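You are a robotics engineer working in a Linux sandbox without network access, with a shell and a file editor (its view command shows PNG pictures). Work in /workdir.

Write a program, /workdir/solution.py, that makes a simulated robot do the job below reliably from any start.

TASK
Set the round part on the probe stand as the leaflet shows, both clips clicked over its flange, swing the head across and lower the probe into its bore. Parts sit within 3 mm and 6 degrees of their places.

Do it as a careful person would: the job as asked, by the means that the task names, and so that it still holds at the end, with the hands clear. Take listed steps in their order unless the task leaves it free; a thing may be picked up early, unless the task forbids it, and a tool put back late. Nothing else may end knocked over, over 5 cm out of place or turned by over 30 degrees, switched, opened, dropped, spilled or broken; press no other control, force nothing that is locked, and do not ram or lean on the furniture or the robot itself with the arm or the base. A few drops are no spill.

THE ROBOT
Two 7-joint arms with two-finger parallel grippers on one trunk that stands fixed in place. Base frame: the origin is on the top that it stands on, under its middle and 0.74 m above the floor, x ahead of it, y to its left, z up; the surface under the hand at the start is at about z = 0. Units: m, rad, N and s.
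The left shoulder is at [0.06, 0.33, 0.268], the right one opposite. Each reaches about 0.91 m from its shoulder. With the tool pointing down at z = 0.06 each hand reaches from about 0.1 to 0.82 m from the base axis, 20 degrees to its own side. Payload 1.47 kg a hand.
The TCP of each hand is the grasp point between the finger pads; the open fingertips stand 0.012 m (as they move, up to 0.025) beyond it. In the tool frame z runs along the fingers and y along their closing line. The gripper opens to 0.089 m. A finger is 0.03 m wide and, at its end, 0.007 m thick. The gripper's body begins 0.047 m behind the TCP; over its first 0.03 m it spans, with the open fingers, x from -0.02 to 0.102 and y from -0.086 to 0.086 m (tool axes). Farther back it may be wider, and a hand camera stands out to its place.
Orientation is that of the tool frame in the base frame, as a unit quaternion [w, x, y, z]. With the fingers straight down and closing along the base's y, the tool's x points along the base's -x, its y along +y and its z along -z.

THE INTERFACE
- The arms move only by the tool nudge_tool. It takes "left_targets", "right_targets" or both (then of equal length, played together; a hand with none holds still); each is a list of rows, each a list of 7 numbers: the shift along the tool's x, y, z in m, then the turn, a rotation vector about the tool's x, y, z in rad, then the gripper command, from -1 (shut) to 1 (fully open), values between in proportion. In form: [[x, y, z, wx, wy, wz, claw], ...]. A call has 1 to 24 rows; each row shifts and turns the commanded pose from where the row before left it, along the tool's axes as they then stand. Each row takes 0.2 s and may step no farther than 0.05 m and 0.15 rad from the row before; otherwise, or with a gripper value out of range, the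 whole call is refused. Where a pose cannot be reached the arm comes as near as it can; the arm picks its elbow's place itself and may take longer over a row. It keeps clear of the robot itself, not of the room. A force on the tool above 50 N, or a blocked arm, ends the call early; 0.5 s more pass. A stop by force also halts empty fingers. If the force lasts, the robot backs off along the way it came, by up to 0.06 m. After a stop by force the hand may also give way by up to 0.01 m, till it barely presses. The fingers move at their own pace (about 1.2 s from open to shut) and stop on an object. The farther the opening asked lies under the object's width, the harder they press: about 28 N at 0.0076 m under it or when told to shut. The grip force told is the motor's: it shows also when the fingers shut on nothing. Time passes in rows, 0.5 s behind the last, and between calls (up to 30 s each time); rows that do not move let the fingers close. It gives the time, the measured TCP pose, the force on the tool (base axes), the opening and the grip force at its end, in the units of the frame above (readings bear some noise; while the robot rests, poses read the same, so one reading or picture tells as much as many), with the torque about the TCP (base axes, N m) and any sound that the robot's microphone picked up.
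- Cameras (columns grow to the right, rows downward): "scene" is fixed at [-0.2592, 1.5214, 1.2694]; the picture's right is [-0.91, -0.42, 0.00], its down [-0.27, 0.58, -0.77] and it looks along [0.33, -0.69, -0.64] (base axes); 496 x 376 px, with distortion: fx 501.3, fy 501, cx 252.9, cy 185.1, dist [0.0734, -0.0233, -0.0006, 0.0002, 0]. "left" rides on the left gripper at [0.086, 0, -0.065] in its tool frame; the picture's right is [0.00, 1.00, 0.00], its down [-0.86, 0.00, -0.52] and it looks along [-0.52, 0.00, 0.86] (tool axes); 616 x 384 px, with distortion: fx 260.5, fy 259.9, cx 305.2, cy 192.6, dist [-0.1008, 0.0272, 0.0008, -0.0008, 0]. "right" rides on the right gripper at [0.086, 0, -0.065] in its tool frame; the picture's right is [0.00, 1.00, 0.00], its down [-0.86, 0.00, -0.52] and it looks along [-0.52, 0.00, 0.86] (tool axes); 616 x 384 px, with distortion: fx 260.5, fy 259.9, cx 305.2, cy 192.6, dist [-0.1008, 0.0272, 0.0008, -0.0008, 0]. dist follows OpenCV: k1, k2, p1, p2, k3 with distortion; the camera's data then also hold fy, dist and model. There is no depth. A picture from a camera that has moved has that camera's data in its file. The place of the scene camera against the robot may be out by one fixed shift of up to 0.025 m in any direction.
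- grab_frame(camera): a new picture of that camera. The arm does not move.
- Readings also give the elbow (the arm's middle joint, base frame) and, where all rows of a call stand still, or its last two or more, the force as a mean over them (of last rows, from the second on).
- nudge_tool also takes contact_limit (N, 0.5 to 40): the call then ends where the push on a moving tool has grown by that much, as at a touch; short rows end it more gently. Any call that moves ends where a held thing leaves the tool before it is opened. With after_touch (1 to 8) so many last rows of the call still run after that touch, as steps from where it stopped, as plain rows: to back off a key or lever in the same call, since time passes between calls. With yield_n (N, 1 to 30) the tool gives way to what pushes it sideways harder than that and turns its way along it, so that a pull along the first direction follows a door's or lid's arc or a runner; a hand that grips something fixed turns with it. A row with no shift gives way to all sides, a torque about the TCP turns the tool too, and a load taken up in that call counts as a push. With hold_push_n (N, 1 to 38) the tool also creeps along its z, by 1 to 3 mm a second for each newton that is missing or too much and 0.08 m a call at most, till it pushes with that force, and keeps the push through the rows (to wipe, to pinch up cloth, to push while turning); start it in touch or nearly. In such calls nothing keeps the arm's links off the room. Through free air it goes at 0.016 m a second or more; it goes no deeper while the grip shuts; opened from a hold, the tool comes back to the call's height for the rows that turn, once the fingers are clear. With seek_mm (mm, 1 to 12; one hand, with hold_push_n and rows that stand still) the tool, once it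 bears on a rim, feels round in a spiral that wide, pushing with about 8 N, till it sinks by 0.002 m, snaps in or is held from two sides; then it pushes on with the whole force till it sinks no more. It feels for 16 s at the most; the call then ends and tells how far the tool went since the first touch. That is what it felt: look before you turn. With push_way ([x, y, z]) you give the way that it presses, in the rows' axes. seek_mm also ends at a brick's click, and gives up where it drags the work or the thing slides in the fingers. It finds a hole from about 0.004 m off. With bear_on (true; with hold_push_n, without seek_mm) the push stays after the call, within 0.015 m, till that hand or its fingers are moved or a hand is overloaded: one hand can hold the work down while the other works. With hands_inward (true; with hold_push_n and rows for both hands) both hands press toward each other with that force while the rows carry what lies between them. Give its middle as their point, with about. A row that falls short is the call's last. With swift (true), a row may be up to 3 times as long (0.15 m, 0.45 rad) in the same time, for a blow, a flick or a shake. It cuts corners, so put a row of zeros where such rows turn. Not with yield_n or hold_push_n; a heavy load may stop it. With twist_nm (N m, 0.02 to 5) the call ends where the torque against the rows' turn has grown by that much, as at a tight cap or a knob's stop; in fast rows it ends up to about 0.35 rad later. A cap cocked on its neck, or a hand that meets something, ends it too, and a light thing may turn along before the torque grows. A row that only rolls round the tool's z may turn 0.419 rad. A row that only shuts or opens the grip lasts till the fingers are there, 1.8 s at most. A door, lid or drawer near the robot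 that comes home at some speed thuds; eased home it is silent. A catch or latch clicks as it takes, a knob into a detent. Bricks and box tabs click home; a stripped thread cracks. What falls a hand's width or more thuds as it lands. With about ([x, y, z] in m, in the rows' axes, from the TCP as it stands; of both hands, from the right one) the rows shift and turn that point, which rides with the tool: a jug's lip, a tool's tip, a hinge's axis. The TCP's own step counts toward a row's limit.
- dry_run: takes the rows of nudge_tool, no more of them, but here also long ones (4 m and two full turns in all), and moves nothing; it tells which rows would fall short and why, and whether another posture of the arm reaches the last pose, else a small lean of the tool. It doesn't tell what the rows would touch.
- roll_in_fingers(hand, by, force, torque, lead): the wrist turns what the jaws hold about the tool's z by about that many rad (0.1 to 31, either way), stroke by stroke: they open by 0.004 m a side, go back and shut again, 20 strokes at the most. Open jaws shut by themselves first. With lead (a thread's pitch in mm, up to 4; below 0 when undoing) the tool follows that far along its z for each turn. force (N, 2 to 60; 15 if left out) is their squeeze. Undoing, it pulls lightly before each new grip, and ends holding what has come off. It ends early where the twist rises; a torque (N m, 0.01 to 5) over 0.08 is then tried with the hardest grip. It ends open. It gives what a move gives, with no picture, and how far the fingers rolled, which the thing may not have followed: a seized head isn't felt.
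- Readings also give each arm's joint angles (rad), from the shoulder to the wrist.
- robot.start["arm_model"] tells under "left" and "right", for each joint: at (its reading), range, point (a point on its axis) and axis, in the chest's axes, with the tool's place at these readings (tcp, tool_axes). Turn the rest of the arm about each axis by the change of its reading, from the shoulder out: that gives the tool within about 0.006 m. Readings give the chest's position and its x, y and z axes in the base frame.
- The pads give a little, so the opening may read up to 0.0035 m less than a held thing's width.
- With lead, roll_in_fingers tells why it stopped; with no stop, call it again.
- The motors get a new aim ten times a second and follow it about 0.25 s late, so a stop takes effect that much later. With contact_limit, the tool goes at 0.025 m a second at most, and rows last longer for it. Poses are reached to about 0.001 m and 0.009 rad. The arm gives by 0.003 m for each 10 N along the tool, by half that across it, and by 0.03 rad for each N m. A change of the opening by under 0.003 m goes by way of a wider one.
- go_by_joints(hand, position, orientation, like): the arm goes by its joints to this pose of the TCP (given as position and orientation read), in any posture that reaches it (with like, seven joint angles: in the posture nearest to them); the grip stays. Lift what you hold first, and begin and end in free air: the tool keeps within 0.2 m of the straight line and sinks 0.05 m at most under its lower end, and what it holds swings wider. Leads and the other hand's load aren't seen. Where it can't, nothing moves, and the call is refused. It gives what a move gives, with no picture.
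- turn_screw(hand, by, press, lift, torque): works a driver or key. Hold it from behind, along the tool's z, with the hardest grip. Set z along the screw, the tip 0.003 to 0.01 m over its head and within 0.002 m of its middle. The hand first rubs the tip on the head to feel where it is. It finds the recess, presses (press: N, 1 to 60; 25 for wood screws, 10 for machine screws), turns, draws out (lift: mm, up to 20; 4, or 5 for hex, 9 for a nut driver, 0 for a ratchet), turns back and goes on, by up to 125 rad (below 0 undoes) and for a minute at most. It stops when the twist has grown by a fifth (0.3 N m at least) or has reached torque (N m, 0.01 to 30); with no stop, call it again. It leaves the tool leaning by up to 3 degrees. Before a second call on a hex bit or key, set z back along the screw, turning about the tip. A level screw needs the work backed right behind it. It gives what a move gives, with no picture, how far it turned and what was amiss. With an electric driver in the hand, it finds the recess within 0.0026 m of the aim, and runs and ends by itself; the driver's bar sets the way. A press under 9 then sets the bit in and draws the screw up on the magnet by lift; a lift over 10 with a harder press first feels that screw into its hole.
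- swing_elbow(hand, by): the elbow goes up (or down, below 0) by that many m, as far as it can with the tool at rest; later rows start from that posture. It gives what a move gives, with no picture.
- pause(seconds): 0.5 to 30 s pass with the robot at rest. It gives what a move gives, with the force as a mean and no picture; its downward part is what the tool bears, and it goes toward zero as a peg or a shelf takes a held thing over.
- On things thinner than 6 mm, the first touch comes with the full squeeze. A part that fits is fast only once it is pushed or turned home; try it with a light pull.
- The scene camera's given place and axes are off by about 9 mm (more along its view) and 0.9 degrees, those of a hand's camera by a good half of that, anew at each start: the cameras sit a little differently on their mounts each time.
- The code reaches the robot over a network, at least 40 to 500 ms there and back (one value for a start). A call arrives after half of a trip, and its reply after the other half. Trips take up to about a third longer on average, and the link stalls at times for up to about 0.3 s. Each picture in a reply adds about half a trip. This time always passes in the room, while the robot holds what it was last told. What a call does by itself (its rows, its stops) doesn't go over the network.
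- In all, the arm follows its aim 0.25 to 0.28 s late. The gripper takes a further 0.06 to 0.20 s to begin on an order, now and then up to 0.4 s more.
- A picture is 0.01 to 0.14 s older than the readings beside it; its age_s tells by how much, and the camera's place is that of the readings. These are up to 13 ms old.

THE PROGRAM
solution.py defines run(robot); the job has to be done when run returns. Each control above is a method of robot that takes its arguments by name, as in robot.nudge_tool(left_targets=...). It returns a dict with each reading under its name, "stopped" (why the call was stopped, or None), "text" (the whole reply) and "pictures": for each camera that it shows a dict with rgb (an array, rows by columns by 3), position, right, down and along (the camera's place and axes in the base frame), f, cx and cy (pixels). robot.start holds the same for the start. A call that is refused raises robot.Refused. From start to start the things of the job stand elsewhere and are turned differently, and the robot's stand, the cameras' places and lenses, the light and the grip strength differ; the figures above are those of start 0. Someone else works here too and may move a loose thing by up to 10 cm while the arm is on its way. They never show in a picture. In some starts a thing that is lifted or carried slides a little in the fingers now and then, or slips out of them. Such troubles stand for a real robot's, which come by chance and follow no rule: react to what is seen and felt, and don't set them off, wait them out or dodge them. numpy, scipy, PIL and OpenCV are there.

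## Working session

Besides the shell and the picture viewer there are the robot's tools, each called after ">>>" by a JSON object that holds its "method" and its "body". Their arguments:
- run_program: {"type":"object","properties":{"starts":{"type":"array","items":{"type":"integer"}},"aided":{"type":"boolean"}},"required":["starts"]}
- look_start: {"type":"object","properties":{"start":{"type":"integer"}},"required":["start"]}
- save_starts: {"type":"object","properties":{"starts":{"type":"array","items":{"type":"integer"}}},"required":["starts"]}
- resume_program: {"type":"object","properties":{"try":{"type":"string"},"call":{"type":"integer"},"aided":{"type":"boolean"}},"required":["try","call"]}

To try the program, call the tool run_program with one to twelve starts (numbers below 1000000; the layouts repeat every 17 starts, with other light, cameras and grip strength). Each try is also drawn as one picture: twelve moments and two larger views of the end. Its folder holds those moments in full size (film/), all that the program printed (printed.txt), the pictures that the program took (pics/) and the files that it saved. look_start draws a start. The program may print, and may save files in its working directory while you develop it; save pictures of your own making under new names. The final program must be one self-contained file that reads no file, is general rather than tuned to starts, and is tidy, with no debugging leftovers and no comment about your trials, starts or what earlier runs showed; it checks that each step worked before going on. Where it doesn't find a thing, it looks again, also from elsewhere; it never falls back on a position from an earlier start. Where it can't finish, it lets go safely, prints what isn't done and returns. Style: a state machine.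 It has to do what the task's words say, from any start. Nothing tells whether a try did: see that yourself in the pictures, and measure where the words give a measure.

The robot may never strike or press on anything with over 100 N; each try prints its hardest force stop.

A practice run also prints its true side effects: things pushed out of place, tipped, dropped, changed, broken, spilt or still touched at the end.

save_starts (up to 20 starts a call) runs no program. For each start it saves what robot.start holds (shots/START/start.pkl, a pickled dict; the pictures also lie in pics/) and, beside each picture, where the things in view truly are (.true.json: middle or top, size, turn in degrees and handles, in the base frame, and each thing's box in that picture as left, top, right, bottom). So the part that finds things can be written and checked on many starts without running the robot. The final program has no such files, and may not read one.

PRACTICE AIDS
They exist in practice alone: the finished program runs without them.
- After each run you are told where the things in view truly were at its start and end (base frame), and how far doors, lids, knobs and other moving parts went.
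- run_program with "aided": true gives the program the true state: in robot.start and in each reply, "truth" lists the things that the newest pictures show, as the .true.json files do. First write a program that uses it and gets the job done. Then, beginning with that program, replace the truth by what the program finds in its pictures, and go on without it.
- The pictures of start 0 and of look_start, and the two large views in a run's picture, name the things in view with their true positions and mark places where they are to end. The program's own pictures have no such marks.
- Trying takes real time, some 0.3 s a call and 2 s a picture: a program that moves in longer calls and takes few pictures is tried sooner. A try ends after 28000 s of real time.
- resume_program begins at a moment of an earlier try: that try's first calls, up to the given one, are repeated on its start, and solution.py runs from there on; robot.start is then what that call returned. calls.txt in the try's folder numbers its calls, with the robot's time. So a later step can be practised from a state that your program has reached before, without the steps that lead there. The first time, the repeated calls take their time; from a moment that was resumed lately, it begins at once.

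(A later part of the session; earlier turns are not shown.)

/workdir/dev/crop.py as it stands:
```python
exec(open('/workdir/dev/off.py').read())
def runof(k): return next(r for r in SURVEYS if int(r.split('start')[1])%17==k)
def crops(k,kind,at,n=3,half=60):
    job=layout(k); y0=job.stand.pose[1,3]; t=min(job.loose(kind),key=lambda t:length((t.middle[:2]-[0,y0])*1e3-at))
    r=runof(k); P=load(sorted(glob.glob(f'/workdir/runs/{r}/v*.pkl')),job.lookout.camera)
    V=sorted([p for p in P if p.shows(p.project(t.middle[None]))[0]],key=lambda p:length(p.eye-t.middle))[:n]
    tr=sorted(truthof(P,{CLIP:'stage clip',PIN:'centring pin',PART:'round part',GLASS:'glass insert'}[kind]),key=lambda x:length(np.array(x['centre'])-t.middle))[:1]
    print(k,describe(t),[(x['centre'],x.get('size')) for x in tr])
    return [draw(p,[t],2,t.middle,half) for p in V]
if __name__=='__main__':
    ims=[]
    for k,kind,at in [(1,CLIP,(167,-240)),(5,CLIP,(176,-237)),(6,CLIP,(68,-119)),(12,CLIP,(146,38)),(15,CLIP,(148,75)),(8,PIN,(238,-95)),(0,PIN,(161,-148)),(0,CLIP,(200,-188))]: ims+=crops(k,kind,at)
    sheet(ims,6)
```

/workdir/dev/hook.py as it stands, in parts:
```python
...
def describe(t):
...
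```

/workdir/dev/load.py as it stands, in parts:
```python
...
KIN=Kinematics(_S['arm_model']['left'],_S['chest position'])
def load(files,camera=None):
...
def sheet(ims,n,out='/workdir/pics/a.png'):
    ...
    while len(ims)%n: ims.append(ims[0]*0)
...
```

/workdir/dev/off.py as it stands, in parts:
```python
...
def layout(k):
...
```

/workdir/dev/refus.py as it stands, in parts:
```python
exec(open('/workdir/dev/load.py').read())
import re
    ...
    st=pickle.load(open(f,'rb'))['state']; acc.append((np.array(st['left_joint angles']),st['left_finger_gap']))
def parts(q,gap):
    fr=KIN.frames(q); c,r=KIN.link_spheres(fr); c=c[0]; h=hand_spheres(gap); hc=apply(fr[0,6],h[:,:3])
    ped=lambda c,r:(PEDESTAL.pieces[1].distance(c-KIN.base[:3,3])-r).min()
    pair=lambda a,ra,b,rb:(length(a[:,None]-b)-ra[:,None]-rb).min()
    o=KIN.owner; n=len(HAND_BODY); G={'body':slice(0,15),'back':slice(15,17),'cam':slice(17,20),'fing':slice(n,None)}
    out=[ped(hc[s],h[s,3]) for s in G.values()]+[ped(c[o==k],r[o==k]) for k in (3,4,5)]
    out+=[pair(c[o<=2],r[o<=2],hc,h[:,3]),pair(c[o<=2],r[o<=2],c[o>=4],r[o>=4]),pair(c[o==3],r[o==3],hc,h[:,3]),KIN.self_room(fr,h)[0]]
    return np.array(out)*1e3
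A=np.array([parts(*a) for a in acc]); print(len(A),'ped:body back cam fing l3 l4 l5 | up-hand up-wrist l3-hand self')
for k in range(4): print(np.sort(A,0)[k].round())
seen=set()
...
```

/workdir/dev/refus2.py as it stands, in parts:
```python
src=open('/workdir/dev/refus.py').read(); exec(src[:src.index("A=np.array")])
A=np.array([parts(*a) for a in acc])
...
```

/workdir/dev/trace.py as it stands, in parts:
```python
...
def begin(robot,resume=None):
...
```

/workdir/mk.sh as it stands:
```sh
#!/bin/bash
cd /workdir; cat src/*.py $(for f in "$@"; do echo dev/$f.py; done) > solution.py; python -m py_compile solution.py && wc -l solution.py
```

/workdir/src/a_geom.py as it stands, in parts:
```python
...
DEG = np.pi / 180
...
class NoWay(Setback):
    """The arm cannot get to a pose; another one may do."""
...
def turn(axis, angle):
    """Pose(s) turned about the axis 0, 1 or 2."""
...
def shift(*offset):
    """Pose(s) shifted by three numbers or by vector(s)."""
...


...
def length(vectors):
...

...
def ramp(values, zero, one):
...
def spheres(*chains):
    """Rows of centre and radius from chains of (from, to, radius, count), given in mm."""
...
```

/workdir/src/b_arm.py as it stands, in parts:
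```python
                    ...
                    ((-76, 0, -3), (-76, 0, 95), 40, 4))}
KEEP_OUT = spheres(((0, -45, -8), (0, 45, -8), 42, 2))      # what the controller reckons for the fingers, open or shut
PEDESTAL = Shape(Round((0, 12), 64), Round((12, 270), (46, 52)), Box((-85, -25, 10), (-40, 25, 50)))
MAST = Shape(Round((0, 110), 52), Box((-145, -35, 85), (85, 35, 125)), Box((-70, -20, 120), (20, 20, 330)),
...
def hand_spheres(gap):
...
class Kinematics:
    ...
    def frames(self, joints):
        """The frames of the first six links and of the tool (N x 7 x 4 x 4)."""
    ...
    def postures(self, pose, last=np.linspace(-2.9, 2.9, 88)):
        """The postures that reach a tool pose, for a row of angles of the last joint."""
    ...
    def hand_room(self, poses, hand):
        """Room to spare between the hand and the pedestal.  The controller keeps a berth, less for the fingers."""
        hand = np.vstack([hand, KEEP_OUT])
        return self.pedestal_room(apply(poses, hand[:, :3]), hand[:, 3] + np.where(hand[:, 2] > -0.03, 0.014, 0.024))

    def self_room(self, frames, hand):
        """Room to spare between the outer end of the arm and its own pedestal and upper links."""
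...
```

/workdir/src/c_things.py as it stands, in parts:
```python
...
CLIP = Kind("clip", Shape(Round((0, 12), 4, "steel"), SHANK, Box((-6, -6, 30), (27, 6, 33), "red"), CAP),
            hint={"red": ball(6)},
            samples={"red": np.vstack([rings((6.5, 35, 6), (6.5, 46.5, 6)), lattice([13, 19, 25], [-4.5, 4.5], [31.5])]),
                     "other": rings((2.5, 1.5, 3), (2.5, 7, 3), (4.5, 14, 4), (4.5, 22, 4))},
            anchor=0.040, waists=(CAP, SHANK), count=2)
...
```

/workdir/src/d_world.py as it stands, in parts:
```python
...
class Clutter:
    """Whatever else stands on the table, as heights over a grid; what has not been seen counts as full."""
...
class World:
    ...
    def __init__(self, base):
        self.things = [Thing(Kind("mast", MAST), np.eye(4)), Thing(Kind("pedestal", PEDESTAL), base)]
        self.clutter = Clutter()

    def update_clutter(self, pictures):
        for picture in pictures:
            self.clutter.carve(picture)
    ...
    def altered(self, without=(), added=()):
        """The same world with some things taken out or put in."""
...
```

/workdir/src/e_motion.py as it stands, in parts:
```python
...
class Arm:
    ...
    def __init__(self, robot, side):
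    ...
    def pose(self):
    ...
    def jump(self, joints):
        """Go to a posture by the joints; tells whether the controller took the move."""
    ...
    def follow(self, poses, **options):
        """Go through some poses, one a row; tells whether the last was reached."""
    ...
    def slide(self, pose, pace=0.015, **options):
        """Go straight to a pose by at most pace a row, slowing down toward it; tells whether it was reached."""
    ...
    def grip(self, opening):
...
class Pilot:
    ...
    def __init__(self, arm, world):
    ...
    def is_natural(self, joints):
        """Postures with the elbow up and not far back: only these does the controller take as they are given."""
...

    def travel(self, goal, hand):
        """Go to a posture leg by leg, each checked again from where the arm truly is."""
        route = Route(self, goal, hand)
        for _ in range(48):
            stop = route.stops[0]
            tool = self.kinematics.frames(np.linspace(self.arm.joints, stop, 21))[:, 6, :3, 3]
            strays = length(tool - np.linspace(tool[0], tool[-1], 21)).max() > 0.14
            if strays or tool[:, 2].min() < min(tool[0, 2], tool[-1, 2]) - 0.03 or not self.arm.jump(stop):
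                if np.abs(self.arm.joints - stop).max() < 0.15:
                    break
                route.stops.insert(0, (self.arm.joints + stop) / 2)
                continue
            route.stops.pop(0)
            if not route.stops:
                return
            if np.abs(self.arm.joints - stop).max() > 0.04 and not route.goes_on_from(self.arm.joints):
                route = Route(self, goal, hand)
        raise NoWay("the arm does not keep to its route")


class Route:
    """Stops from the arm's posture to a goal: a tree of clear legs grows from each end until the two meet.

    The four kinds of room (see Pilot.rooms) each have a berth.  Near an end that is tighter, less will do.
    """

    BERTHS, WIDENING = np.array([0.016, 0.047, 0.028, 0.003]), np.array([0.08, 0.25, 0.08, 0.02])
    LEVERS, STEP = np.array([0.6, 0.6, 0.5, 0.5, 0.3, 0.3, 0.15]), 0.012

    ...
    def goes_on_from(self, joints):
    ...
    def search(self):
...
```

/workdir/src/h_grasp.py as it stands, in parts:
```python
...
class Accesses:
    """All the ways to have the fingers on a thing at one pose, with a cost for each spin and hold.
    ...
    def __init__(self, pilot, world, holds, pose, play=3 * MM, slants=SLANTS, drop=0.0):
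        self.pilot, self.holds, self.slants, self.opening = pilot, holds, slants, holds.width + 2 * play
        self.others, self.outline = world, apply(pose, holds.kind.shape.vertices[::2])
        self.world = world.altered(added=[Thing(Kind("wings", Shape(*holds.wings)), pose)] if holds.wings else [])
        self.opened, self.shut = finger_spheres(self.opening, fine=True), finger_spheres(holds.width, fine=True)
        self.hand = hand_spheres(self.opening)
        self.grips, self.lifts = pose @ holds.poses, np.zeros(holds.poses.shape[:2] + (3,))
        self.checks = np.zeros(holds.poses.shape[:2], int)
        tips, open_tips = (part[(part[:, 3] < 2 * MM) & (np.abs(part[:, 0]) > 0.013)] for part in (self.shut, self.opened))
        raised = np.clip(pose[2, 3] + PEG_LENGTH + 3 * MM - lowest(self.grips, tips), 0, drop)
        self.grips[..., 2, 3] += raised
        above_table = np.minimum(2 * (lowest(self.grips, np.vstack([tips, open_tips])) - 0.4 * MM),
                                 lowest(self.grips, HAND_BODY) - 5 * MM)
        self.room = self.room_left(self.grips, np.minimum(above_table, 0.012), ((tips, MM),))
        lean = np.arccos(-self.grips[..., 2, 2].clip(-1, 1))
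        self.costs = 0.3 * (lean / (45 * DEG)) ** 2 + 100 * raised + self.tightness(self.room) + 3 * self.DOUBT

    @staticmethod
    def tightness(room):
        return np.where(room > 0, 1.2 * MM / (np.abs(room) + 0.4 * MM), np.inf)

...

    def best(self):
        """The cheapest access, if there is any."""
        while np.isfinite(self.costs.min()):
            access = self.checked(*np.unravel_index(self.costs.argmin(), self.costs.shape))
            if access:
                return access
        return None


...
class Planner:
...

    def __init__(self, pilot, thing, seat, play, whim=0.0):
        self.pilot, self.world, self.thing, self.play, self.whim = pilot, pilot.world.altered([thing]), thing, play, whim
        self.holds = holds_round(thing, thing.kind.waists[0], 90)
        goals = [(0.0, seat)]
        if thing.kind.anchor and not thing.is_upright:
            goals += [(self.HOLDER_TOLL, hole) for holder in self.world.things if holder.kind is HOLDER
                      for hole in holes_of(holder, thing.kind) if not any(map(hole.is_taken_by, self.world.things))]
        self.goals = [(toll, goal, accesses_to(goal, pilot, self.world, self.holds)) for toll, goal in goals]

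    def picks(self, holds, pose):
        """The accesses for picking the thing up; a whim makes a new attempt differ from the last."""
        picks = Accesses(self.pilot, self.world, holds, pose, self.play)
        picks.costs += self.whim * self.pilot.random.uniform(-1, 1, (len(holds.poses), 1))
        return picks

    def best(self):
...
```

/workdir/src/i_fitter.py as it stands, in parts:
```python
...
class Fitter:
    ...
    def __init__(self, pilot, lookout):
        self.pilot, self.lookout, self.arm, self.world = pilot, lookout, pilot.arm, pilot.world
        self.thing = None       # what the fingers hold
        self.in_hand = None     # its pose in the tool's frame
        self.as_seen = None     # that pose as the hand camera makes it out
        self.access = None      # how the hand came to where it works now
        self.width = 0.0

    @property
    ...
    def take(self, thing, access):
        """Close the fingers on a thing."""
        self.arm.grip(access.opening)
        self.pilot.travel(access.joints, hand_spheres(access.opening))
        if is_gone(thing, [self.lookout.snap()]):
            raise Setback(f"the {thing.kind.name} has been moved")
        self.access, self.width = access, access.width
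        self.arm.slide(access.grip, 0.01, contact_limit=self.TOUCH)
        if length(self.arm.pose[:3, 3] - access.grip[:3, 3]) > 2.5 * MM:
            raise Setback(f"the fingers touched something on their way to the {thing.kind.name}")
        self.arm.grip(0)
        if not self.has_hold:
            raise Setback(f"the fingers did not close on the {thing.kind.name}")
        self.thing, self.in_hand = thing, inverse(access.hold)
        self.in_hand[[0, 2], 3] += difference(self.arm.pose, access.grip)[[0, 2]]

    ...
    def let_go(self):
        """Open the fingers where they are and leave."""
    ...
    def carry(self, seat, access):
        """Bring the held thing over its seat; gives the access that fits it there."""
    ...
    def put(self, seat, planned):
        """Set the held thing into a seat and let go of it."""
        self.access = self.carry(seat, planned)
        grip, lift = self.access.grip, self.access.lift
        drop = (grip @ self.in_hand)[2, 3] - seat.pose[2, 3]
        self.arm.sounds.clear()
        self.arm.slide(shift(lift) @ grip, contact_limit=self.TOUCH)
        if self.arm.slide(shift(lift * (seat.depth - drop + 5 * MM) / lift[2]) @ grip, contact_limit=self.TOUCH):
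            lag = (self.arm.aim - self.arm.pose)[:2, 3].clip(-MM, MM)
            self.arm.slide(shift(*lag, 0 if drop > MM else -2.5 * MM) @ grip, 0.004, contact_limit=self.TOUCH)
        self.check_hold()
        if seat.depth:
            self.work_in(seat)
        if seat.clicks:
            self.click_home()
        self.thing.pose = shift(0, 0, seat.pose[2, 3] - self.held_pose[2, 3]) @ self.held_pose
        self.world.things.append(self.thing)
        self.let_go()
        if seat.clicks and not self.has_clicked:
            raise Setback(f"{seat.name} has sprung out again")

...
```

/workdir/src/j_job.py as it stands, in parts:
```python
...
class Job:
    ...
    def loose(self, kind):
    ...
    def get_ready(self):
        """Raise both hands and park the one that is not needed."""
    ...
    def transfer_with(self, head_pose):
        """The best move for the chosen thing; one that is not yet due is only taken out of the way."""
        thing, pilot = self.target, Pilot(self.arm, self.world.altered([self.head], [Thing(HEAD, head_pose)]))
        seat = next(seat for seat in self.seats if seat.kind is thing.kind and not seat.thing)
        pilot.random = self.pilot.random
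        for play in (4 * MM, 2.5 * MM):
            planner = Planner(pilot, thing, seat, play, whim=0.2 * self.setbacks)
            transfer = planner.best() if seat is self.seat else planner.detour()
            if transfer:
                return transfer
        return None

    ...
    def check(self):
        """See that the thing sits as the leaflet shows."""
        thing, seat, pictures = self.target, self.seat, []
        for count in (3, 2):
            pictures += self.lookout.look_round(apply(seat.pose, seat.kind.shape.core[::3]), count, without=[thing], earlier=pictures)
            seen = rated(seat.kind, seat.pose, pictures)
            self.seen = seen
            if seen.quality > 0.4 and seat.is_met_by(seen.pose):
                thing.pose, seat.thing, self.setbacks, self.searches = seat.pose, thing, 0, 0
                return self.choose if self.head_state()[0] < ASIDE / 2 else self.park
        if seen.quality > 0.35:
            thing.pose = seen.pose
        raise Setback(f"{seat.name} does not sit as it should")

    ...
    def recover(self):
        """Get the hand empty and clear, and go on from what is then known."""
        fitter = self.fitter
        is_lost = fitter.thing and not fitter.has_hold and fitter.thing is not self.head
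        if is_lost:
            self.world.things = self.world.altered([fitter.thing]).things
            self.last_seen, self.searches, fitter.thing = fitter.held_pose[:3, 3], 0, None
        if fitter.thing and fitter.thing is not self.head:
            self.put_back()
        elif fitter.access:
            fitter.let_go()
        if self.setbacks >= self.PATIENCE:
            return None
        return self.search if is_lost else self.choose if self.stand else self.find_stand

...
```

```bash
cd /workdir && cat > dev/probe.py <<'E'
def run(robot):
    job,_=begin(robot); job.get_ready(); arm=job.arm; K=arm.kinematics; rng=np.random.default_rng(1); out=[]
    for k in range(6):
        az=-70*DEG; yaw=rng.uniform(-np.pi,np.pi); lean=rng.uniform(0,40)*DEG
        R=turn(2,az)@turn(1,-lean)@turn(2,yaw)@turn(1,np.pi); at=lambda r,z: shift(.06+r*np.cos(az),.33+r*np.sin(az),z)@R
        q=K.postures(at(.24,.33)); q=q[job.pilot.is_natural(q)]
        if not len(q) or not arm.jump(q[np.abs(q[:,2]).argmin()]): continue
        poses=[at(.24,.03)]+[at(r,.03) for r in np.arange(.15,.04,-.005)][:23]
        rows=[[*map(float,s),1.0] for s in map(difference,[arm.aim,*poses],poses)]
        t0=time.time(); r=robot.dry_run(left_targets=rows); print(round(yaw/DEG),round(lean/DEG),round(time.time()-t0,1),[k for k in r if k!='text'],r['text'][:900])
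E
./mk.sh hook trace probe; cat > /tmp/a.py <<'E'
exec(open('/workdir/dev/off.py').read())
job=layout(6)
for t in job.loose(CLIP): print(describe(t))
E
python /tmp/a.py
```

```text
2038 solution.py
clip q0.68 mid [393.2 268.3   7.2] tilt 88.4 axis -32 x -122/-3
clip q0.67 mid [ 68.7 249.7  10.8] tilt 51.1 axis 159 x 165/-51
```

>>> {"method": "run_program", "body": {"starts": [4], "aided": true}}

```text
start 4: the program ran to its end; ended at 39 s after 15 calls; force stops 0; side effects: none; picture: runs/024_start4/film.png
truly, at the start (base frame, m): glass insert middle [0.092, 0.66, 0.007], turned 59.0 degrees; round part middle [0.118, 0.519, 0.012], turned -26.0 degrees; centring pin middle [0.285, 0.243, 0.019], turned 30.0 degrees; centring pin middle [0.232, 0.607, 0.019], turned -133.0 degrees; centring pin middle [0.343, 0.246, 0.019], turned 81.0 degrees; stage clip middle [0.166, 0.419, 0.007], turned 115.0 degrees; stage clip middle [0.408, 0.371, 0.007], turned -109.0 degrees; leaflet middle [0.623, -0.115, 0.133], turned -90.0 degrees; blue mandrel middle [0.058, 0.75, 0.025], turned 90.0 degrees; blue mandrel middle [0.112, 0.75, 0.025], turned 90.0 degrees; clear window ring middle [0.436, 0.071, 0.004], turned 90.0 degrees; blue mandrel middle [0.058, 0.804, 0.025], turned 90.0 degrees; datum ball middle [0.166, 0.75, 0.031], turned 90.0 degrees; blue mandrel middle [0.112, 0.804, 0.025], turned 90.0 degrees; datum ball middle [0.166, 0.804, 0.031], turned 90.0 degrees; carrying knob middle [-0.01, 0.818, 0.02], turned 90.0 degrees
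truly, at the end (base frame, m): glass insert middle [0.092, 0.66, 0.007], turned 59.0 degrees; round part middle [0.118, 0.519, 0.012], turned -26.0 degrees; centring pin middle [0.285, 0.243, 0.019], turned 30.0 degrees; centring pin middle [0.232, 0.607, 0.019], turned -133.0 degrees; centring pin middle [0.343, 0.246, 0.019], turned 81.0 degrees; stage clip middle [0.166, 0.419, 0.007], turned 115.0 degrees; stage clip middle [0.408, 0.371, 0.007], turned -109.0 degrees; blue bezel middle [0.276, 0.088, 0.004], turned -90.0 degrees; lamp housing middle [0.292, -0.115, 0.037], turned -90.0 degrees; pin holder middle [0.269, 0.34, 0.01], turned -90.0 degrees; clear window ring middle [0.436, 0.071, 0.004], turned 90.0 degrees
truly, parts that move: small probe head slides from 0 (shut) to 50 (open) mm: 0 at the start, 0 to 0 on the way, 0 at the end
4 38 1.4 ['stopped', 'left hand would fall short', 'truth', 'pictures'] left hand would fall short: row 1, 2, 3, 4, 5, 6, 7, 8, 9, 10, 11, 12, 13, 14, 15, 16, 17, 18, 19, 20, 21, 22, 23 (row 1: the arm would meet the robot's body; short by 0.094 m and 0.0 rad; no clear posture reaches the last pose from here)
-128 38 0.9 ['stopped', 'left hand would fall short', 'truth', 'pictures'] left hand would fall short: row 1, 2, 3, 4, 5, 6, 7, 8, 9, 10, 11, 12, 13, 14, 15, 16, 17, 18, 19, 20, 21, 22, 23 (row 1: the arm would meet the robot's body; short by 0.094 m and 0.0 rad; no clear posture reaches the last pose from here)
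-68 17 1.3 ['stopped', 'left hand would fall short', 'truth', 'pictures'] left hand would fall short: row 2, 3, 4, 5, 6, 7, 8, 9, 10, 11, 12, 13, 14, 15, 16, 17, 18, 19, 20, 21, 22, 23 (row 2: the arm would meet the robot's body; short by 0.028 m and 0.0 rad; no clear posture reaches the last pose from here)
118 16 0.7 ['stopped', 'left hand would fall short', 'truth', 'pictures'] left hand would fall short: row 2, 3, 4, 5, 6, 7, 8, 9, 10, 11, 12, 13, 14, 15, 16, 17, 18, 19, 20, 21, 22, 23 (row 2: the arm would meet the robot's body; short by 0.026 m and 0.0 rad; no clear posture reaches the last pose from here)
18 1 1.3 ['stopped', 'left hand would fall short', 'truth', 'pictures'] left hand would fall short: row 2, 3, 4, 5, 6, 7, 8, 9, 10, 11, 12, 13, 14, 15, 16, 17, 18, 19, 20, 21, 22, 23 (row 2: joint 4 at its end (1 is at the shoulder); short by 0.033 m and 0.0 rad; no clear posture reaches the last pose from here)
91 22 1.5 ['stopped', 'left hand would fall short', 'truth', 'pictures'] left hand would fall short: row 2, 3, 4, 5, 6, 7, 8, 9, 10, 11, 12, 13, 14, 15, 16, 17, 18, 19, 20, 21, 22, 23 (row 2: the arm would meet the robot's body; short by 0.052 m and 0.0 rad; no clear posture reaches the last pose from here)
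```

```bash
cd /workdir && cat > dev/probe.py <<'E'
def run(robot):
    job,_=begin(robot); job.get_ready(); arm=job.arm; K=arm.kinematics; out=[]; az=-80*DEG; arm.grip(0.024)
    for lean in (0,15,30,45,60):
      for yaw in range(-180,180,20):
        R=turn(2,az)@turn(1,lean*DEG)@turn(2,yaw*DEG)@turn(1,np.pi); at=lambda r,z: shift(.06+r*np.cos(az),.33+r*np.sin(az),z)@R
        qs=K.postures(at(.2,.12)); qs=qs[job.pilot.is_natural(qs)]
        for flip in (0,1):
            q=qs[(np.abs(qs[:,4])>1.6)==flip]
            if not len(q): continue
            q=q[np.abs(q[:,2]).argmin()]
            if abs(q[2])>0.5 or K.self_room(K.frames(q),hand_spheres(.024))[0]<0: continue
            arm.slide(shift(0,0,.3-arm.pose[2,3])@arm.pose,.045)
            up=K.postures(at(.2,.3))
            if not len(up) or not arm.jump(up[np.abs(up-q).sum(1).argmin()]): continue
            rs=np.arange(.2,.04,-.007)[:23]; poses=[at(r,.035) for r in rs]
            rows=[[*map(float,s),-0.46] for s in map(difference,[arm.aim,*poses],poses)]
            t=robot.dry_run(left_targets=rows)['text']; m=re.search(r'\(row (\d+): (.*?); short by ([\d.]+)',t)
            if m: k=int(m.group(1))-1; r=rs[k]+float(m.group(3)); out.append((lean,yaw,flip,k,r,m.group(2),at(r,.035),q))
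    pickle.dump(out,open('probe.pkl','wb'))
E
./mk.sh hook trace probe; cat > /tmp/a.py <<'E'
exec(open('/workdir/dev/crop.py').read().split("if __name__")[0])
sheet(crops(6,CLIP,(68,-119),4,80),4)
E
python /tmp/a.py
```

```text
2047 solution.py
6 clip q0.67 mid [ 68.7 249.7  10.8] tilt 51.1 axis 159 x 165/-51 [([0.067, 0.25, 0.01], [0.016, 0.035, 0.048])]
```

>>> {"method": "run_program", "body": {"starts": [4], "aided": true}}

```text
start 4: the program ran to its end; ended at 327 s after 338 calls; force stops 0; side effects: none; picture: runs/025_start4/film.png
truly, at the start (base frame, m): glass insert middle [0.092, 0.66, 0.007], turned 59.0 degrees; round part middle [0.118, 0.519, 0.012], turned -26.0 degrees; centring pin middle [0.285, 0.243, 0.019], turned 30.0 degrees; centring pin middle [0.232, 0.607, 0.019], turned -133.0 degrees; centring pin middle [0.343, 0.246, 0.019], turned 81.0 degrees; stage clip middle [0.166, 0.419, 0.007], turned 115.0 degrees; stage clip middle [0.408, 0.371, 0.007], turned -109.0 degrees; leaflet middle [0.623, -0.115, 0.133], turned -90.0 degrees; blue mandrel middle [0.058, 0.75, 0.025], turned 90.0 degrees; blue mandrel middle [0.112, 0.75, 0.025], turned 90.0 degrees; clear window ring middle [0.436, 0.071, 0.004], turned 90.0 degrees; blue mandrel middle [0.058, 0.804, 0.025], turned 90.0 degrees; datum ball middle [0.166, 0.75, 0.031], turned 90.0 degrees; blue mandrel middle [0.112, 0.804, 0.025], turned 90.0 degrees; datum ball middle [0.166, 0.804, 0.031], turned 90.0 degrees; carrying knob middle [-0.01, 0.818, 0.02], turned 90.0 degrees
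truly, at the end (base frame, m): glass insert middle [0.092, 0.66, 0.007], turned 59.0 degrees; round part middle [0.118, 0.519, 0.012], turned -26.0 degrees; centring pin middle [0.285, 0.243, 0.019], turned 30.0 degrees; centring pin middle [0.232, 0.607, 0.019], turned -133.0 degrees; centring pin middle [0.343, 0.246, 0.019], turned 81.0 degrees; stage clip middle [0.166, 0.419, 0.007], turned 115.0 degrees; stage clip middle [0.408, 0.371, 0.007], turned -109.0 degrees; blue bezel middle [0.276, 0.088, 0.004], turned -90.0 degrees; pin holder middle [0.269, 0.34, 0.01], turned -90.0 degrees; lamp housing middle [0.292, -0.115, 0.037], turned -90.0 degrees
truly, parts that move: small probe head slides from 0 (shut) to 50 (open) mm: 0 at the start, 0 to 0 on the way, 0 at the end
```

View /workdir/pics/a.png

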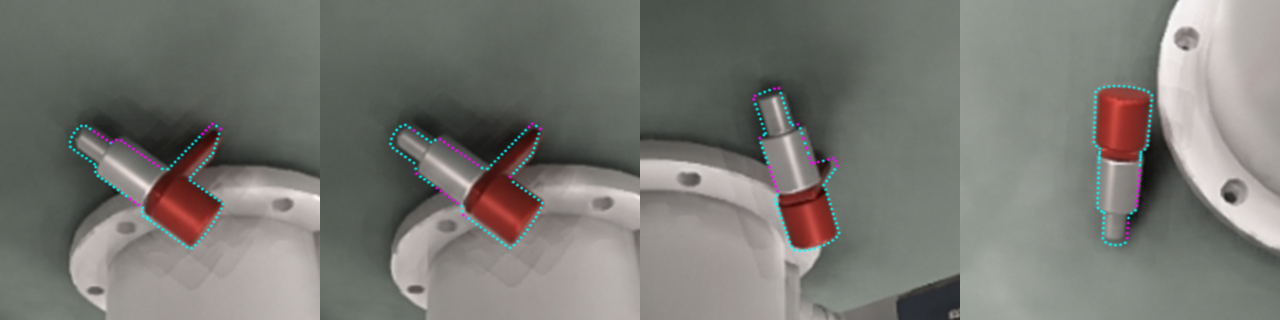

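```bash
cd /workdir && cat > /tmp/a.py <<'E'
exec(open('/workdir/dev/load.py').read())
D=pickle.load(open('runs/025_start4/probe.pkl','rb'))
for lean in (0,15,30,45,60):
    print('lean',lean)
    row=[]
    for l,yaw,flip,k,r,why,T,q in D:
        if l!=lean: continue
        h=hand_spheres(.024); rs=np.arange(.2,.0,-.001); P=shift((rs-r)[:,None]*[np.cos(-80*DEG),np.sin(-80*DEG),0])@T
        own=rs[(KIN.hand_room(P,h)<0).argmax()]
        row.append(f"{yaw}{'F' if flip else ''}:{r*1e3:.0f}{'' if 'body' in why else why[:7].replace('joint ','j')}{'!' if k==0 else ''}/{own*1e3:.0f}")
    print('  '.join(row))
E
python /tmp/a.py
```

```text
lean 0
-180F:157/137  -140F:156/125  -60F:151/139  0F:217j5!/187  20F:217j5!/176  40F:217j5!/145  80F:150/146  100F:150/146  120F:150/139  160F:151/133
lean 15
-180:109/112  -160:109/109  -140:109/122  -120:114/135  -100:118/143  -80:116/143  -60:110/136  -40:119j4/123  -20:140j4/153  0:151/164  20:143/153  40:109/123  60:114/135  80:118/143  100:116/143  120:110/136  140:109/122  160:109/109
lean 30
-180:90/88  -160:95/103  -140:98/118  -120:100/130  -100:101/137  -80:101/137  -60:98/130  -40:95/118  -20:109/126  20:112/126  40:98/118  60:100/130  80:101/137  100:101/137  120:217!/130  140:95/118  160:89/103
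lean 45
-180F:93/86  -160F:102/98  -140:104/111  -140F:104/111  -120:102/122  -120F:102/122  -100F:100/128  -80F:103/128  -60:104/122  -60F:104/122  -40:101/112  -40F:101/112  -20F:96/99  0F:93/106  20F:102/98  40:104/111  40F:104/111  60:102/122  60F:102/122  80F:100/128  100F:103/128  120:248!/122  120F:248!/122  140:218!/112  140F:218!/112  160F:96/99
lean 60
-180:101/86  -180F:101/86  -160:103/94  -160F:103/94  -140:103/104  -140F:103/104  -120:101/113  -120F:101/113  -100:101/118  -100F:101/118  -80:103/118  -80F:103/118  -60:103/113  -60F:103/113  -40:102/104  -40F:102/104  -20:98/94  -20F:98/94  0F:254!/86  20:103/94  20F:103/94  40:103/104  40F:103/104  60:101/113  60F:101/113  80:101/118  80F:101/118  100:246!/118  100F:246!/118  120:275!/113  120F:275!/113  140:248!/104  140F:248!/104  160:98/94  160F:98/94
```

```bash
cd /workdir && python - <<'E'
def sub(f,a,b):
    s=open(f).read(); assert s.count(a)==1,(f,a,s.count(a)); open(f,'w').write(s.replace(a,b))
sub('src/b_arm.py','''KEEP_OUT = spheres(((0, -45, -8), (0, 45, -8), 42, 2))      # what the controller reckons for the fingers, open or shut
''','')
sub('src/b_arm.py','''        hand = np.vstack([hand, KEEP_OUT])
''','')
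E
cat > /tmp/a.py <<'E'
src=open('/workdir/dev/refus.py').read(); exec(src[:src.index("ref=[]")]); exec(src[src.index("def parts"):src.index("A=np.array")])
D=pickle.load(open('runs/025_start4/probe.pkl','rb'))
print('ped:body back cam fing l3 l4 l5 | up-hand up-wrist l3-hand self'); seen=set()
for l,yaw,flip,k,r,why,T,q in D:
    if k==0 or 'body' not in why or (l,abs(yaw)) in seen or (l>30 and yaw%60): continue
    seen.add((l,abs(yaw))); qs=KIN.postures(T,np.linspace(-3,3,600)); qs=qs[(np.abs(qs[:,4])>1.6)==flip]; qs=qs[np.abs(qs[:,2]).argsort()]
    if len(qs): print(l,yaw,flip,round(r*1e3),parts(qs[0],.024).round()[[0,1,2,3,6,7,8,10]].astype(int),round(KIN.hand_room(T,hand_spheres(.024))*1e3))
E
python /tmp/a.py
```

```text
ped:body back cam fing l3 l4 l5 | up-hand up-wrist l3-hand self
0 -180 1 157 [ 72  43 146  94  65  91  54  19] 19
0 -140 1 156 [ 59  56 136  66  64  92  53  23] 32
0 -60 1 151 [ 46 109  61  45  59  83  52  21] 21
0 80 1 150 [45 95 88 33 58 86 52  9] 9
0 100 1 150 [ 45  80 105  33  58  90  60   9] 9
0 120 1 150 [ 45  64 119  44  58  92  60  20] 20
0 160 1 151 [ 61  41 138  81  59  87  53  17] 17
15 -180 0 109 [ 48  20 126  43  30  67 -62 -92] -4
15 -160 0 109 [ 41  24 124  37  30  65 -61 -91] 0
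15 -140 0 109 [ 28  34 117  33  32  86 -20 -50] 4
15 -120 0 114 [ 25  53 112  22  31  67 -48 -78] -2
15 -100 0 118 [ 29  72 102  15  21  87  16 -14] -9
15 -80 0 116 [ 27  85  80  13  20  86  15 -15] -11
15 -60 0 110 [ 21  91  46  19  19  83  13 -17] -5
15 0 0 151 [ 90 149  10  84  54  87  52 -14] -14
15 20 0 143 [ 74 139  14  71  42  90  44 -10] -10
15 40 0 109 [ 28 100  13  33  18  85  12 -18] -11
30 -180 0 90 [ 45  27 130  21  60  91  62   3] 3
30 -160 0 95 [ 44  36 133  20  65  98  65   6] 6
30 -140 0 98 [ 35  48 130  19  68 106  67   5] 5
30 -120 0 100 [ 29  63 123  19  70 109  68   0] 0
30 -100 0 101 [ 30  78 108  15  71 108  69  -9] -9
30 -80 0 101 [ 30  91  84  15  71 108  69  -9] -9
30 -60 0 98 [ 27  99  54  17  68 108  67  -2] -2
30 -40 0 95 [ 32 104  22  16  65  87  65  -2] -2
30 -20 0 109 [ 57 123   8  34  79  74  73 -16] -16
45 -180 1 93 [ 62  56 144  21 111 118 143   7] 7
45 -120 0 102 [ 50  86 136  21 120 134 105   7] 7
45 -60 0 104 [ 52 120  78  23 122 134 107   9] 9
45 0 1 93 [ 62 121  11  21 111  69 143 -13] -13
60 -180 0 101 [ 82  88 146  28 144 149 138  14] 14
60 -120 0 101 [ 67 104 138  20 144 144 138   6] 6
60 -60 0 103 [ 69 129  96  22 146 144 139   8] 8
```

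```bash
cd /workdir && cat > dev/sub.py <<'E'
def sub(f,a,b):
    f='/workdir/'+f; s=open(f).read(); assert s.count(a)==1,(f,a,s.count(a)); open(f,'w').write(s.replace(a,b))
def between(f,a,b,new):
    f='/workdir/'+f; s=open(f).read(); i=s.index(a); j=s.index(b,i); open(f,'w').write(s[:i]+new+s[j:])
E
python - <<'E'
exec(open('/workdir/dev/sub.py').read())
between('src/e_motion.py','    def travel(','class Route','''    def take_leg(self, stop):
        """Go to a posture by the joints or, as such moves keep a wider berth from the pedestal, by short rows."""
        change = np.abs(self.arm.joints - stop).max()
        poses = self.kinematics.frames(np.linspace(self.arm.joints, stop, 25))[:, 6]
        tool = poses[:, :3, 3]
        strays = length(tool - np.linspace(tool[0], tool[-1], 25)).max() > 0.14
        if not strays and tool[:, 2].min() > min(tool[0, 2], tool[-1, 2]) - 0.03 and self.arm.jump(stop):
            return True
        if change > 0.5:
            return False
        if not self.arm.follow(poses[2::2], contact_limit=10):
            raise NoWay("the arm is held up on its route")
        return True

    def travel(self, goal, hand):
        """Go to a posture leg by leg, each checked again from where the arm truly is."""
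        route = Route(self, goal, hand)
        for _ in range(48):
            stop = route.stops[0]
            if not self.take_leg(stop):
                route.stops.insert(0, (self.arm.joints + stop) / 2)
                continue
            route.stops.pop(0)
            if not route.stops:
                return
            if np.abs(self.arm.joints - stop).max() > 0.04 and not route.goes_on_from(self.arm.joints):
                route = Route(self, goal, hand)
        raise NoWay("the arm does not keep to its route")


''')
sub('src/d_world.py','''        self.clutter = Clutter()

''','''        self.clutter = Clutter()
        self.snags = []     # tool poses at which something went wrong

''')
sub('src/h_grasp.py','''        self.costs = 0.3 * (lean / (45 * DEG)) ** 2 + 100 * raised + self.tightness(self.room) + 3 * self.DOUBT
''','''        self.costs = 0.3 * (lean / (45 * DEG)) ** 2 + 100 * raised + self.tightness(self.room) + 3 * self.DOUBT
        for snag in world.snags:
            off = np.abs(self.grips - snag)
            self.costs += 1.5 * ramp(off[..., :3, :3].max((-1, -2)), 0.7, 0) * (length(off[..., :3, 3]) < 0.04)
''')
between('src/h_grasp.py','    def picks(self','    def best(self):\n        direct','''    def picks(self, holds, pose):
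        return Accesses(self.pilot, self.world, holds, pose, self.play)

''')
sub('src/h_grasp.py','''    def __init__(self, pilot, thing, seat, play, whim=0.0):
        self.pilot, self.world, self.thing, self.play, self.whim = pilot, pilot.world.altered([thing]), thing, play, whim''','''    def __init__(self, pilot, thing, seat, play):
        self.pilot, self.world, self.thing, self.play = pilot, pilot.world.altered([thing]), thing, play''')
sub('src/j_job.py',', play, whim=0.2 * self.setbacks)',', play)')
sub('src/j_job.py','''        pilot.random = self.pilot.random
''','')
sub('src/j_job.py','''        fitter = self.fitter
        is_lost =''','''        fitter = self.fitter
        if fitter.attempt:
            self.world.snags.append(fitter.attempt.grip)
        is_lost =''')
sub('src/j_job.py','''            fitter.let_go()
        if self.setbacks >=''','''            fitter.let_go()
        fitter.attempt = None
        if self.setbacks >=''')
sub('src/j_job.py','''thing.pose, seat.thing, self.setbacks, self.searches = seat.pose, thing, 0, 0
''','''thing.pose, seat.thing, self.setbacks, self.searches = seat.pose, thing, 0, 0
                self.world.snags.clear()
                self.fitter.attempt = None
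''')
sub('src/i_fitter.py','''        self.width = 0.0
''','''        self.attempt = None     # the last access that it set out for
        self.width = 0.0
''')
sub('src/i_fitter.py','''        self.arm.grip(access.opening)
        self.pilot''','''        self.attempt = access
        self.arm.grip(access.opening)
        self.pilot''')
sub('src/i_fitter.py','''        self.access = self.carry(seat, planned)
''','''        self.attempt = planned
        self.access = self.carry(seat, planned)
''')
E
./mk.sh hook trace
```

```text
2044 solution.py
```

>>> {"method": "run_program", "body": {"starts": [38,39,40,43]}}

```text
start 38: the program ran to its end; ended at 841 s after 424 calls; force stops 0; side effects: none; picture: runs/026_start38/film.png
truly, at the start (base frame, m): glass insert middle [0.092, 0.66, 0.007], turned 59.0 degrees; round part middle [0.118, 0.519, 0.012], turned -26.0 degrees; centring pin middle [0.285, 0.243, 0.019], turned 30.0 degrees; centring pin middle [0.232, 0.607, 0.019], turned -133.0 degrees; centring pin middle [0.343, 0.246, 0.019], turned 81.0 degrees; stage clip middle [0.166, 0.419, 0.007], turned 115.0 degrees; stage clip middle [0.408, 0.371, 0.007], turned -109.0 degrees; clear window ring middle [0.436, 0.071, 0.004], turned 90.0 degrees; blue mandrel middle [0.058, 0.75, 0.025], turned 90.0 degrees; blue mandrel middle [0.112, 0.75, 0.025], turned 90.0 degrees; blue mandrel middle [0.058, 0.804, 0.025], turned 90.0 degrees; datum ball middle [0.166, 0.75, 0.031], turned 90.0 degrees; blue mandrel middle [0.112, 0.804, 0.025], turned 90.0 degrees; datum ball middle [0.166, 0.804, 0.031], turned 90.0 degrees; leaflet middle [0.623, -0.115, 0.133], turned -90.0 degrees; carrying knob middle [-0.01, 0.818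, 0.02], turned 90.0 degrees
truly, at the end (base frame, m): glass insert middle [0.265, 0.518, 0.042], turned 39.0 degrees; round part middle [0.118, 0.519, 0.012], turned -26.0 degrees; centring pin middle [0.286, 0.239, 0.019], turned 25.0 degrees; centring pin middle [0.23, 0.607, 0.019], turned -126.0 degrees; centring pin middle [0.344, 0.246, 0.019], turned 88.0 degrees; stage clip middle [0.166, 0.419, 0.007], turned 115.0 degrees; stage clip middle [0.408, 0.371, 0.007], turned -109.0 degrees; datum ball middle [0.166, 0.75, 0.031], turned 90.0 degrees; small probe head middle [0.37, 0.6, 0.2], slid to 0.0 (shut 0.0, open 0.05); swivel column middle [0.386, 0.518, 0.118], turned to 0.0 degrees (shut 0.0, open 90.0); blue mandrel middle [0.112, 0.75, 0.025], turned 90.0 degrees; datum ball middle [0.22, 0.804, 0.031], turned 90.0 degrees; mandrel holder middle [0.139, 0.777, 0.01], turned -90.0 degrees; datum ball middle [0.166, 0.804, 0.031], turned 90.0 degrees; blue mandrel middle [0.058, 0.75, 0.025], turned 90.0 degrees; blue mandrel middle [0.112, 0.804, 0.025], turned 90.0 degrees
truly, parts that move: small probe head slides from 0 (shut) to 50 (open) mm: 0 at the start, 0 to 0 on the way, 0 at the end; swivel column turns from 0 (shut) to 90 (open) degrees: 0 at the start, 0 to 0 on the way, 0 at the end
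setback: the centring pin keeps sliding in the fingers
setback: the centring pin keeps sliding in the fingers
setback: the centring pin keeps sliding in the fingers
setback: the centring pin keeps sliding in the fingers
setback: the centring pin keeps sliding in the fingers
setback: the centring pin keeps sliding in the fingers
setback: the centring pin keeps sliding in the fingers
setback: the centring pin keeps sliding in the fingers
setback: the centring pin keeps sliding in the fingers
setback: the hand is caught, or has lost its load
not done: setting centring pin 1, setting centring pin 2, setting centring pin 3, setting the round part, setting the left clip, setting the right clip, swinging the head across and lowering the probe
real 1040 cpu 117 seated 1

start 39: the program ran to its end; ended at 493 s after 203 calls; force stops 0; side effects: pr pin1 on the floor; picture: runs/026_start39/film.png
truly, at the start (base frame, m): glass insert middle [0.112, 0.231, 0.007], turned 2.0 degrees; round part middle [0.357, 0.496, 0.012], turned -131.0 degrees; centring pin middle [0.417, 0.164, 0.019], turned -115.0 degrees; centring pin middle [0.163, 0.271, 0.019], turned 70.0 degrees; centring pin middle [0.097, 0.116, 0.019], turned -163.0 degrees; stage clip middle [0.361, 0.089, 0.007], turned -101.0 degrees; stage clip middle [0.162, 0.159, 0.007], turned 26.0 degrees; small probe head middle [0.37, 0.4, 0.2], slid to 0.0 (shut 0.0, open 0.05); swivel column middle [0.386, 0.318, 0.118], turned to 0.0 degrees (shut 0.0, open 90.0); datum ball middle [0.22, 0.604, 0.031], turned 90.0 degrees; leaflet middle [0.392, 0.785, 0.133], turned -90.0 degrees; leaflet middle [0.571, 0.224, 0.133], turned -87.0 degrees; pin holder middle [0.269, 0.14, 0.01],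 turned -90.0 degrees; mandrel holder middle [0.139, 0.577, 0.01], turned -90.0 degrees; clear window ring middle [0.436, -0.129, 0.004], turned 90.0 degrees; blue bezel middle [0.276, -0.112, 0.004], turned -90.0 degrees
truly, at the end (base frame, m): glass insert middle [-0.015, 0.22, 0.026], turned 8.0 degrees; round part middle [0.357, 0.496, 0.012], turned -131.0 degrees; centring pin middle [0.417, 0.164, 0.019], turned -115.0 degrees; centring pin middle [0.097, 0.116, 0.019], turned -163.0 degrees; stage clip middle [0.361, 0.089, 0.007], turned -101.0 degrees; stage clip middle [0.162, 0.159, 0.007], turned 26.0 degrees; small probe head middle [0.37, 0.4, 0.2], slid to 0.0 (shut 0.0, open 0.05); swivel column middle [0.386, 0.318, 0.118], turned to 0.0 degrees (shut 0.0, open 90.0); datum ball middle [0.166, 0.55, 0.031], turned 90.0 degrees; blue mandrel middle [0.112, 0.55, 0.025], turned 90.0 degrees; datum ball middle [0.22, 0.604, 0.031], turned 90.0 degrees; datum ball middle [0.166, 0.604, 0.031], turned 90.0 degrees; mandrel holder middle [0.139, 0.577, 0.01], turned -90.0 degrees; blue mandrel middle [0.058, 0.55, 0.025], turned 90.0 degrees; blue mandrel middle [0.112, 0.604, 0.025], turned 90.0 degrees; pin holder middle [0.269, 0.14, 0.01], turned -90.0 degrees
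truly, parts that move: small probe head slides from 0 (shut) to 50 (open) mm: 0 at the start, 0 to 0 on the way, 0 at the end; swivel column turns from 0 (shut) to 90 (open) degrees: 0 at the start, 0 to 0 on the way, 0 at the end
setback: the fingers touched something on their way to the glass insert
setback: the arm stopped on its way (stopped (left hand): the arm was blocked (arm near the robot's body); the commanded pose is now the measured one)
setback: the arm stopped on its way (stopped (left hand): the arm was blocked (arm near the robot's body); the commanded pose is now the measured one)
setback: the glass insert keeps sliding in the fingers
setback: the arm stopped on its way (stopped (left hand): the held thing left the tool; the commanded pose is now the measured one)
setback: no glass insert is to be seen
setback: no glass insert is to be seen
setback: no glass insert is to be seen
setback: no glass insert is to be seen
setback: no glass insert is to be seen
not done: setting the glass insert, setting centring pin 1, setting centring pin 2, setting centring pin 3, setting the round part, setting the left clip, setting the right clip, swinging the head across and lowering the probe
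real 673 cpu 187 seated 0

start 40: the program ran to its end; ended at 743 s after 424 calls; force stops 0; side effects: none; picture: runs/026_start40/film.png
truly, at the start (base frame, m): glass insert middle [0.172, 0.484, 0.007], turned 33.0 degrees; round part middle [0.354, 0.5, 0.012], turned 59.0 degrees; centring pin middle [0.28, 0.265, 0.019], turned -64.0 degrees; centring pin middle [0.314, 0.045, 0.019], turned 74.0 degrees; centring pin middle [0.38, 0.193, 0.019], turned -103.0 degrees; stage clip middle [0.067, 0.25, 0.01], turned -113.0 degrees; stage clip middle [0.393, 0.267, 0.007], turned 23.0 degrees; leaflet middle [0.623, -0.265, 0.133], turned -90.0 degrees; blue mandrel middle [0.058, 0.654, 0.025], turned 90.0 degrees; carrying knob middle [-0.01, 0.73, 0.02], turned 90.0 degrees; blue mandrel middle [0.112, 0.654, 0.025], turned 90.0 degrees; clear window ring middle [0.436, -0.079, 0.004], turned 90.0 degrees; carrying knob middle [-0.01, 0.668, 0.02], turned 90.0 degrees; datum ball middle [0.166, 0.654, 0.031], turned 90.0 degrees; blue mandrel middle [0.058, 0.6, 0.025], turned 90.0 degrees; blue mandrel middle [0.112, 0.6, 0.025], turned 90.0 degrees
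truly, at the end (base frame, m): glass insert middle [0.17, 0.48, 0.007], turned 33.0 degrees; round part middle [0.354, 0.5, 0.012], turned 59.0 degrees; centring pin middle [0.28, 0.265, 0.019], turned -64.0 degrees; centring pin middle [0.314, 0.045, 0.019], turned 74.0 degrees; centring pin middle [0.38, 0.193, 0.019], turned -103.0 degrees; stage clip middle [0.067, 0.25, 0.01], turned -113.0 degrees; stage clip middle [0.393, 0.267, 0.007], turned 23.0 degrees; datum ball middle [0.166, 0.6, 0.031], turned 90.0 degrees; blue mandrel middle [0.112, 0.6, 0.025], turned 90.0 degrees; mandrel holder middle [0.139, 0.627, 0.01], turned -90.0 degrees; datum ball middle [0.166, 0.654, 0.031], turned 90.0 degrees; datum ball middle [0.22, 0.654, 0.031], turned 90.0 degrees; small probe head middle [0.37, 0.45, 0.2], slid to 0.0 (shut 0.0, open 0.05); swivel column middle [0.386, 0.368, 0.118], turned to 0.0 degrees (shut 0.0, open 90.0); pin holder middle [0.269, 0.19, 0.01], turned -90.0 degrees; inspection pallet middle [0.159, 0.835, 0.037], turned -90.0 degrees
truly, parts that move: small probe head slides from 0 (shut) to 50 (open) mm: 0 at the start, 0 to 0 on the way, 0 at the end; swivel column turns from 0 (shut) to 90 (open) degrees: 0 at the start, 0 to 0 on the way, 0 at the end
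setback: the glass insert keeps sliding in the fingers
setback: the glass insert keeps sliding in the fingers
setback: the glass insert keeps sliding in the fingers
setback: the glass insert keeps sliding in the fingers
setback: the glass insert keeps sliding in the fingers
setback: the glass insert keeps sliding in the fingers
setback: the glass insert keeps sliding in the fingers
setback: the glass insert keeps sliding in the fingers
setback: the glass insert keeps sliding in the fingers
setback: the glass insert keeps sliding in the fingers
not done: setting the glass insert, setting centring pin 1, setting centring pin 2, setting centring pin 3, setting the round part, setting the left clip, setting the right clip, swinging the head across and lowering the probe
real 935 cpu 102 seated 0

start 43: the program ran to its end; ended at 827 s after 446 calls; force stops 0; side effects: none; picture: runs/026_start43/film.png
truly, at the start (base frame, m): glass insert middle [0.332, 0.7, 0.007], turned 154.0 degrees; round part middle [0.118, 0.499, 0.012], turned 167.0 degrees; centring pin middle [0.24, 0.425, 0.019], turned 40.0 degrees; centring pin middle [0.193, 0.333, 0.019], turned -72.0 degrees; centring pin middle [0.388, 0.38, 0.019], turned 106.0 degrees; stage clip middle [0.403, 0.42, 0.007], turned 63.0 degrees; stage clip middle [0.197, 0.258, 0.007], turned -84.0 degrees; clear window ring middle [0.436, 0.071, 0.004], turned 90.0 degrees; blue mandrel middle [0.058, 0.75, 0.025], turned 90.0 degrees; leaflet middle [0.623, -0.115, 0.133], turned -90.0 degrees; blue mandrel middle [0.112, 0.75, 0.025], turned 90.0 degrees; blue bezel middle [0.276, 0.088, 0.004], turned -90.0 degrees; blue mandrel middle [0.058, 0.804, 0.025], turned 90.0 degrees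; datum ball middle [0.166, 0.75, 0.031], turned 90.0 degrees; blue mandrel middle [0.112, 0.804, 0.025], turned 90.0 degrees; datum ball middle [0.166, 0.804, 0.031], turned 90.0 degrees
truly, at the end (base frame, m): glass insert middle [0.264, 0.517, 0.042], turned 80.0 degrees; round part middle [0.118, 0.499, 0.012], turned 167.0 degrees; centring pin middle [0.238, 0.426, 0.019], turned 34.0 degrees; centring pin middle [0.192, 0.334, 0.019], turned -74.0 degrees; centring pin middle [0.388, 0.38, 0.019], turned 106.0 degrees; stage clip middle [0.403, 0.42, 0.007], turned 63.0 degrees; stage clip middle [0.197, 0.258, 0.007], turned -84.0 degrees; pin holder middle [0.28, 0.32, 0.01], turned -82.0 degrees; swivel column middle [0.386, 0.518, 0.118], turned to 0.0 degrees (shut 0.0, open 90.0); small probe head middle [0.37, 0.6, 0.2], slid to 0.0 (shut 0.0, open 0.05); leaflet middle [0.561, 0.361, 0.133], turned -88.0 degrees; datum ball middle [0.166, 0.75, 0.031], turned 90.0 degrees; blue bezel middle [0.276, 0.088, 0.004], turned -90.0 degrees; blue mandrel middle [0.112, 0.75, 0.025], turned 90.0 degrees; mandrel holder middle [0.139, 0.777, 0.01], turned -90.0 degrees; blue mandrel middle [0.058, 0.75, 0.025], turned 90.0 degrees
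truly, parts that move: small probe head slides from 0 (shut) to 50 (open) mm: 0 at the start, 0 to 0 on the way, 0 at the end; swivel column turns from 0 (shut) to 90 (open) degrees: 0 at the start, 0 to 0 on the way, 0 at the end
setback: the centring pin keeps sliding in the fingers
setback: the centring pin keeps sliding in the fingers
setback: the centring pin keeps sliding in the fingers
setback: the centring pin keeps sliding in the fingers
setback: the centring pin keeps sliding in the fingers
setback: the centring pin keeps sliding in the fingers
setback: the centring pin keeps sliding in the fingers
setback: the centring pin keeps sliding in the fingers
setback: the centring pin keeps sliding in the fingers
setback: the centring pin keeps sliding in the fingers
not done: setting centring pin 1, setting centring pin 2, setting centring pin 3, setting the round part, setting the left clip, setting the right clip, swinging the head across and lowering the probe
real 1056 cpu 141 seated 1
```

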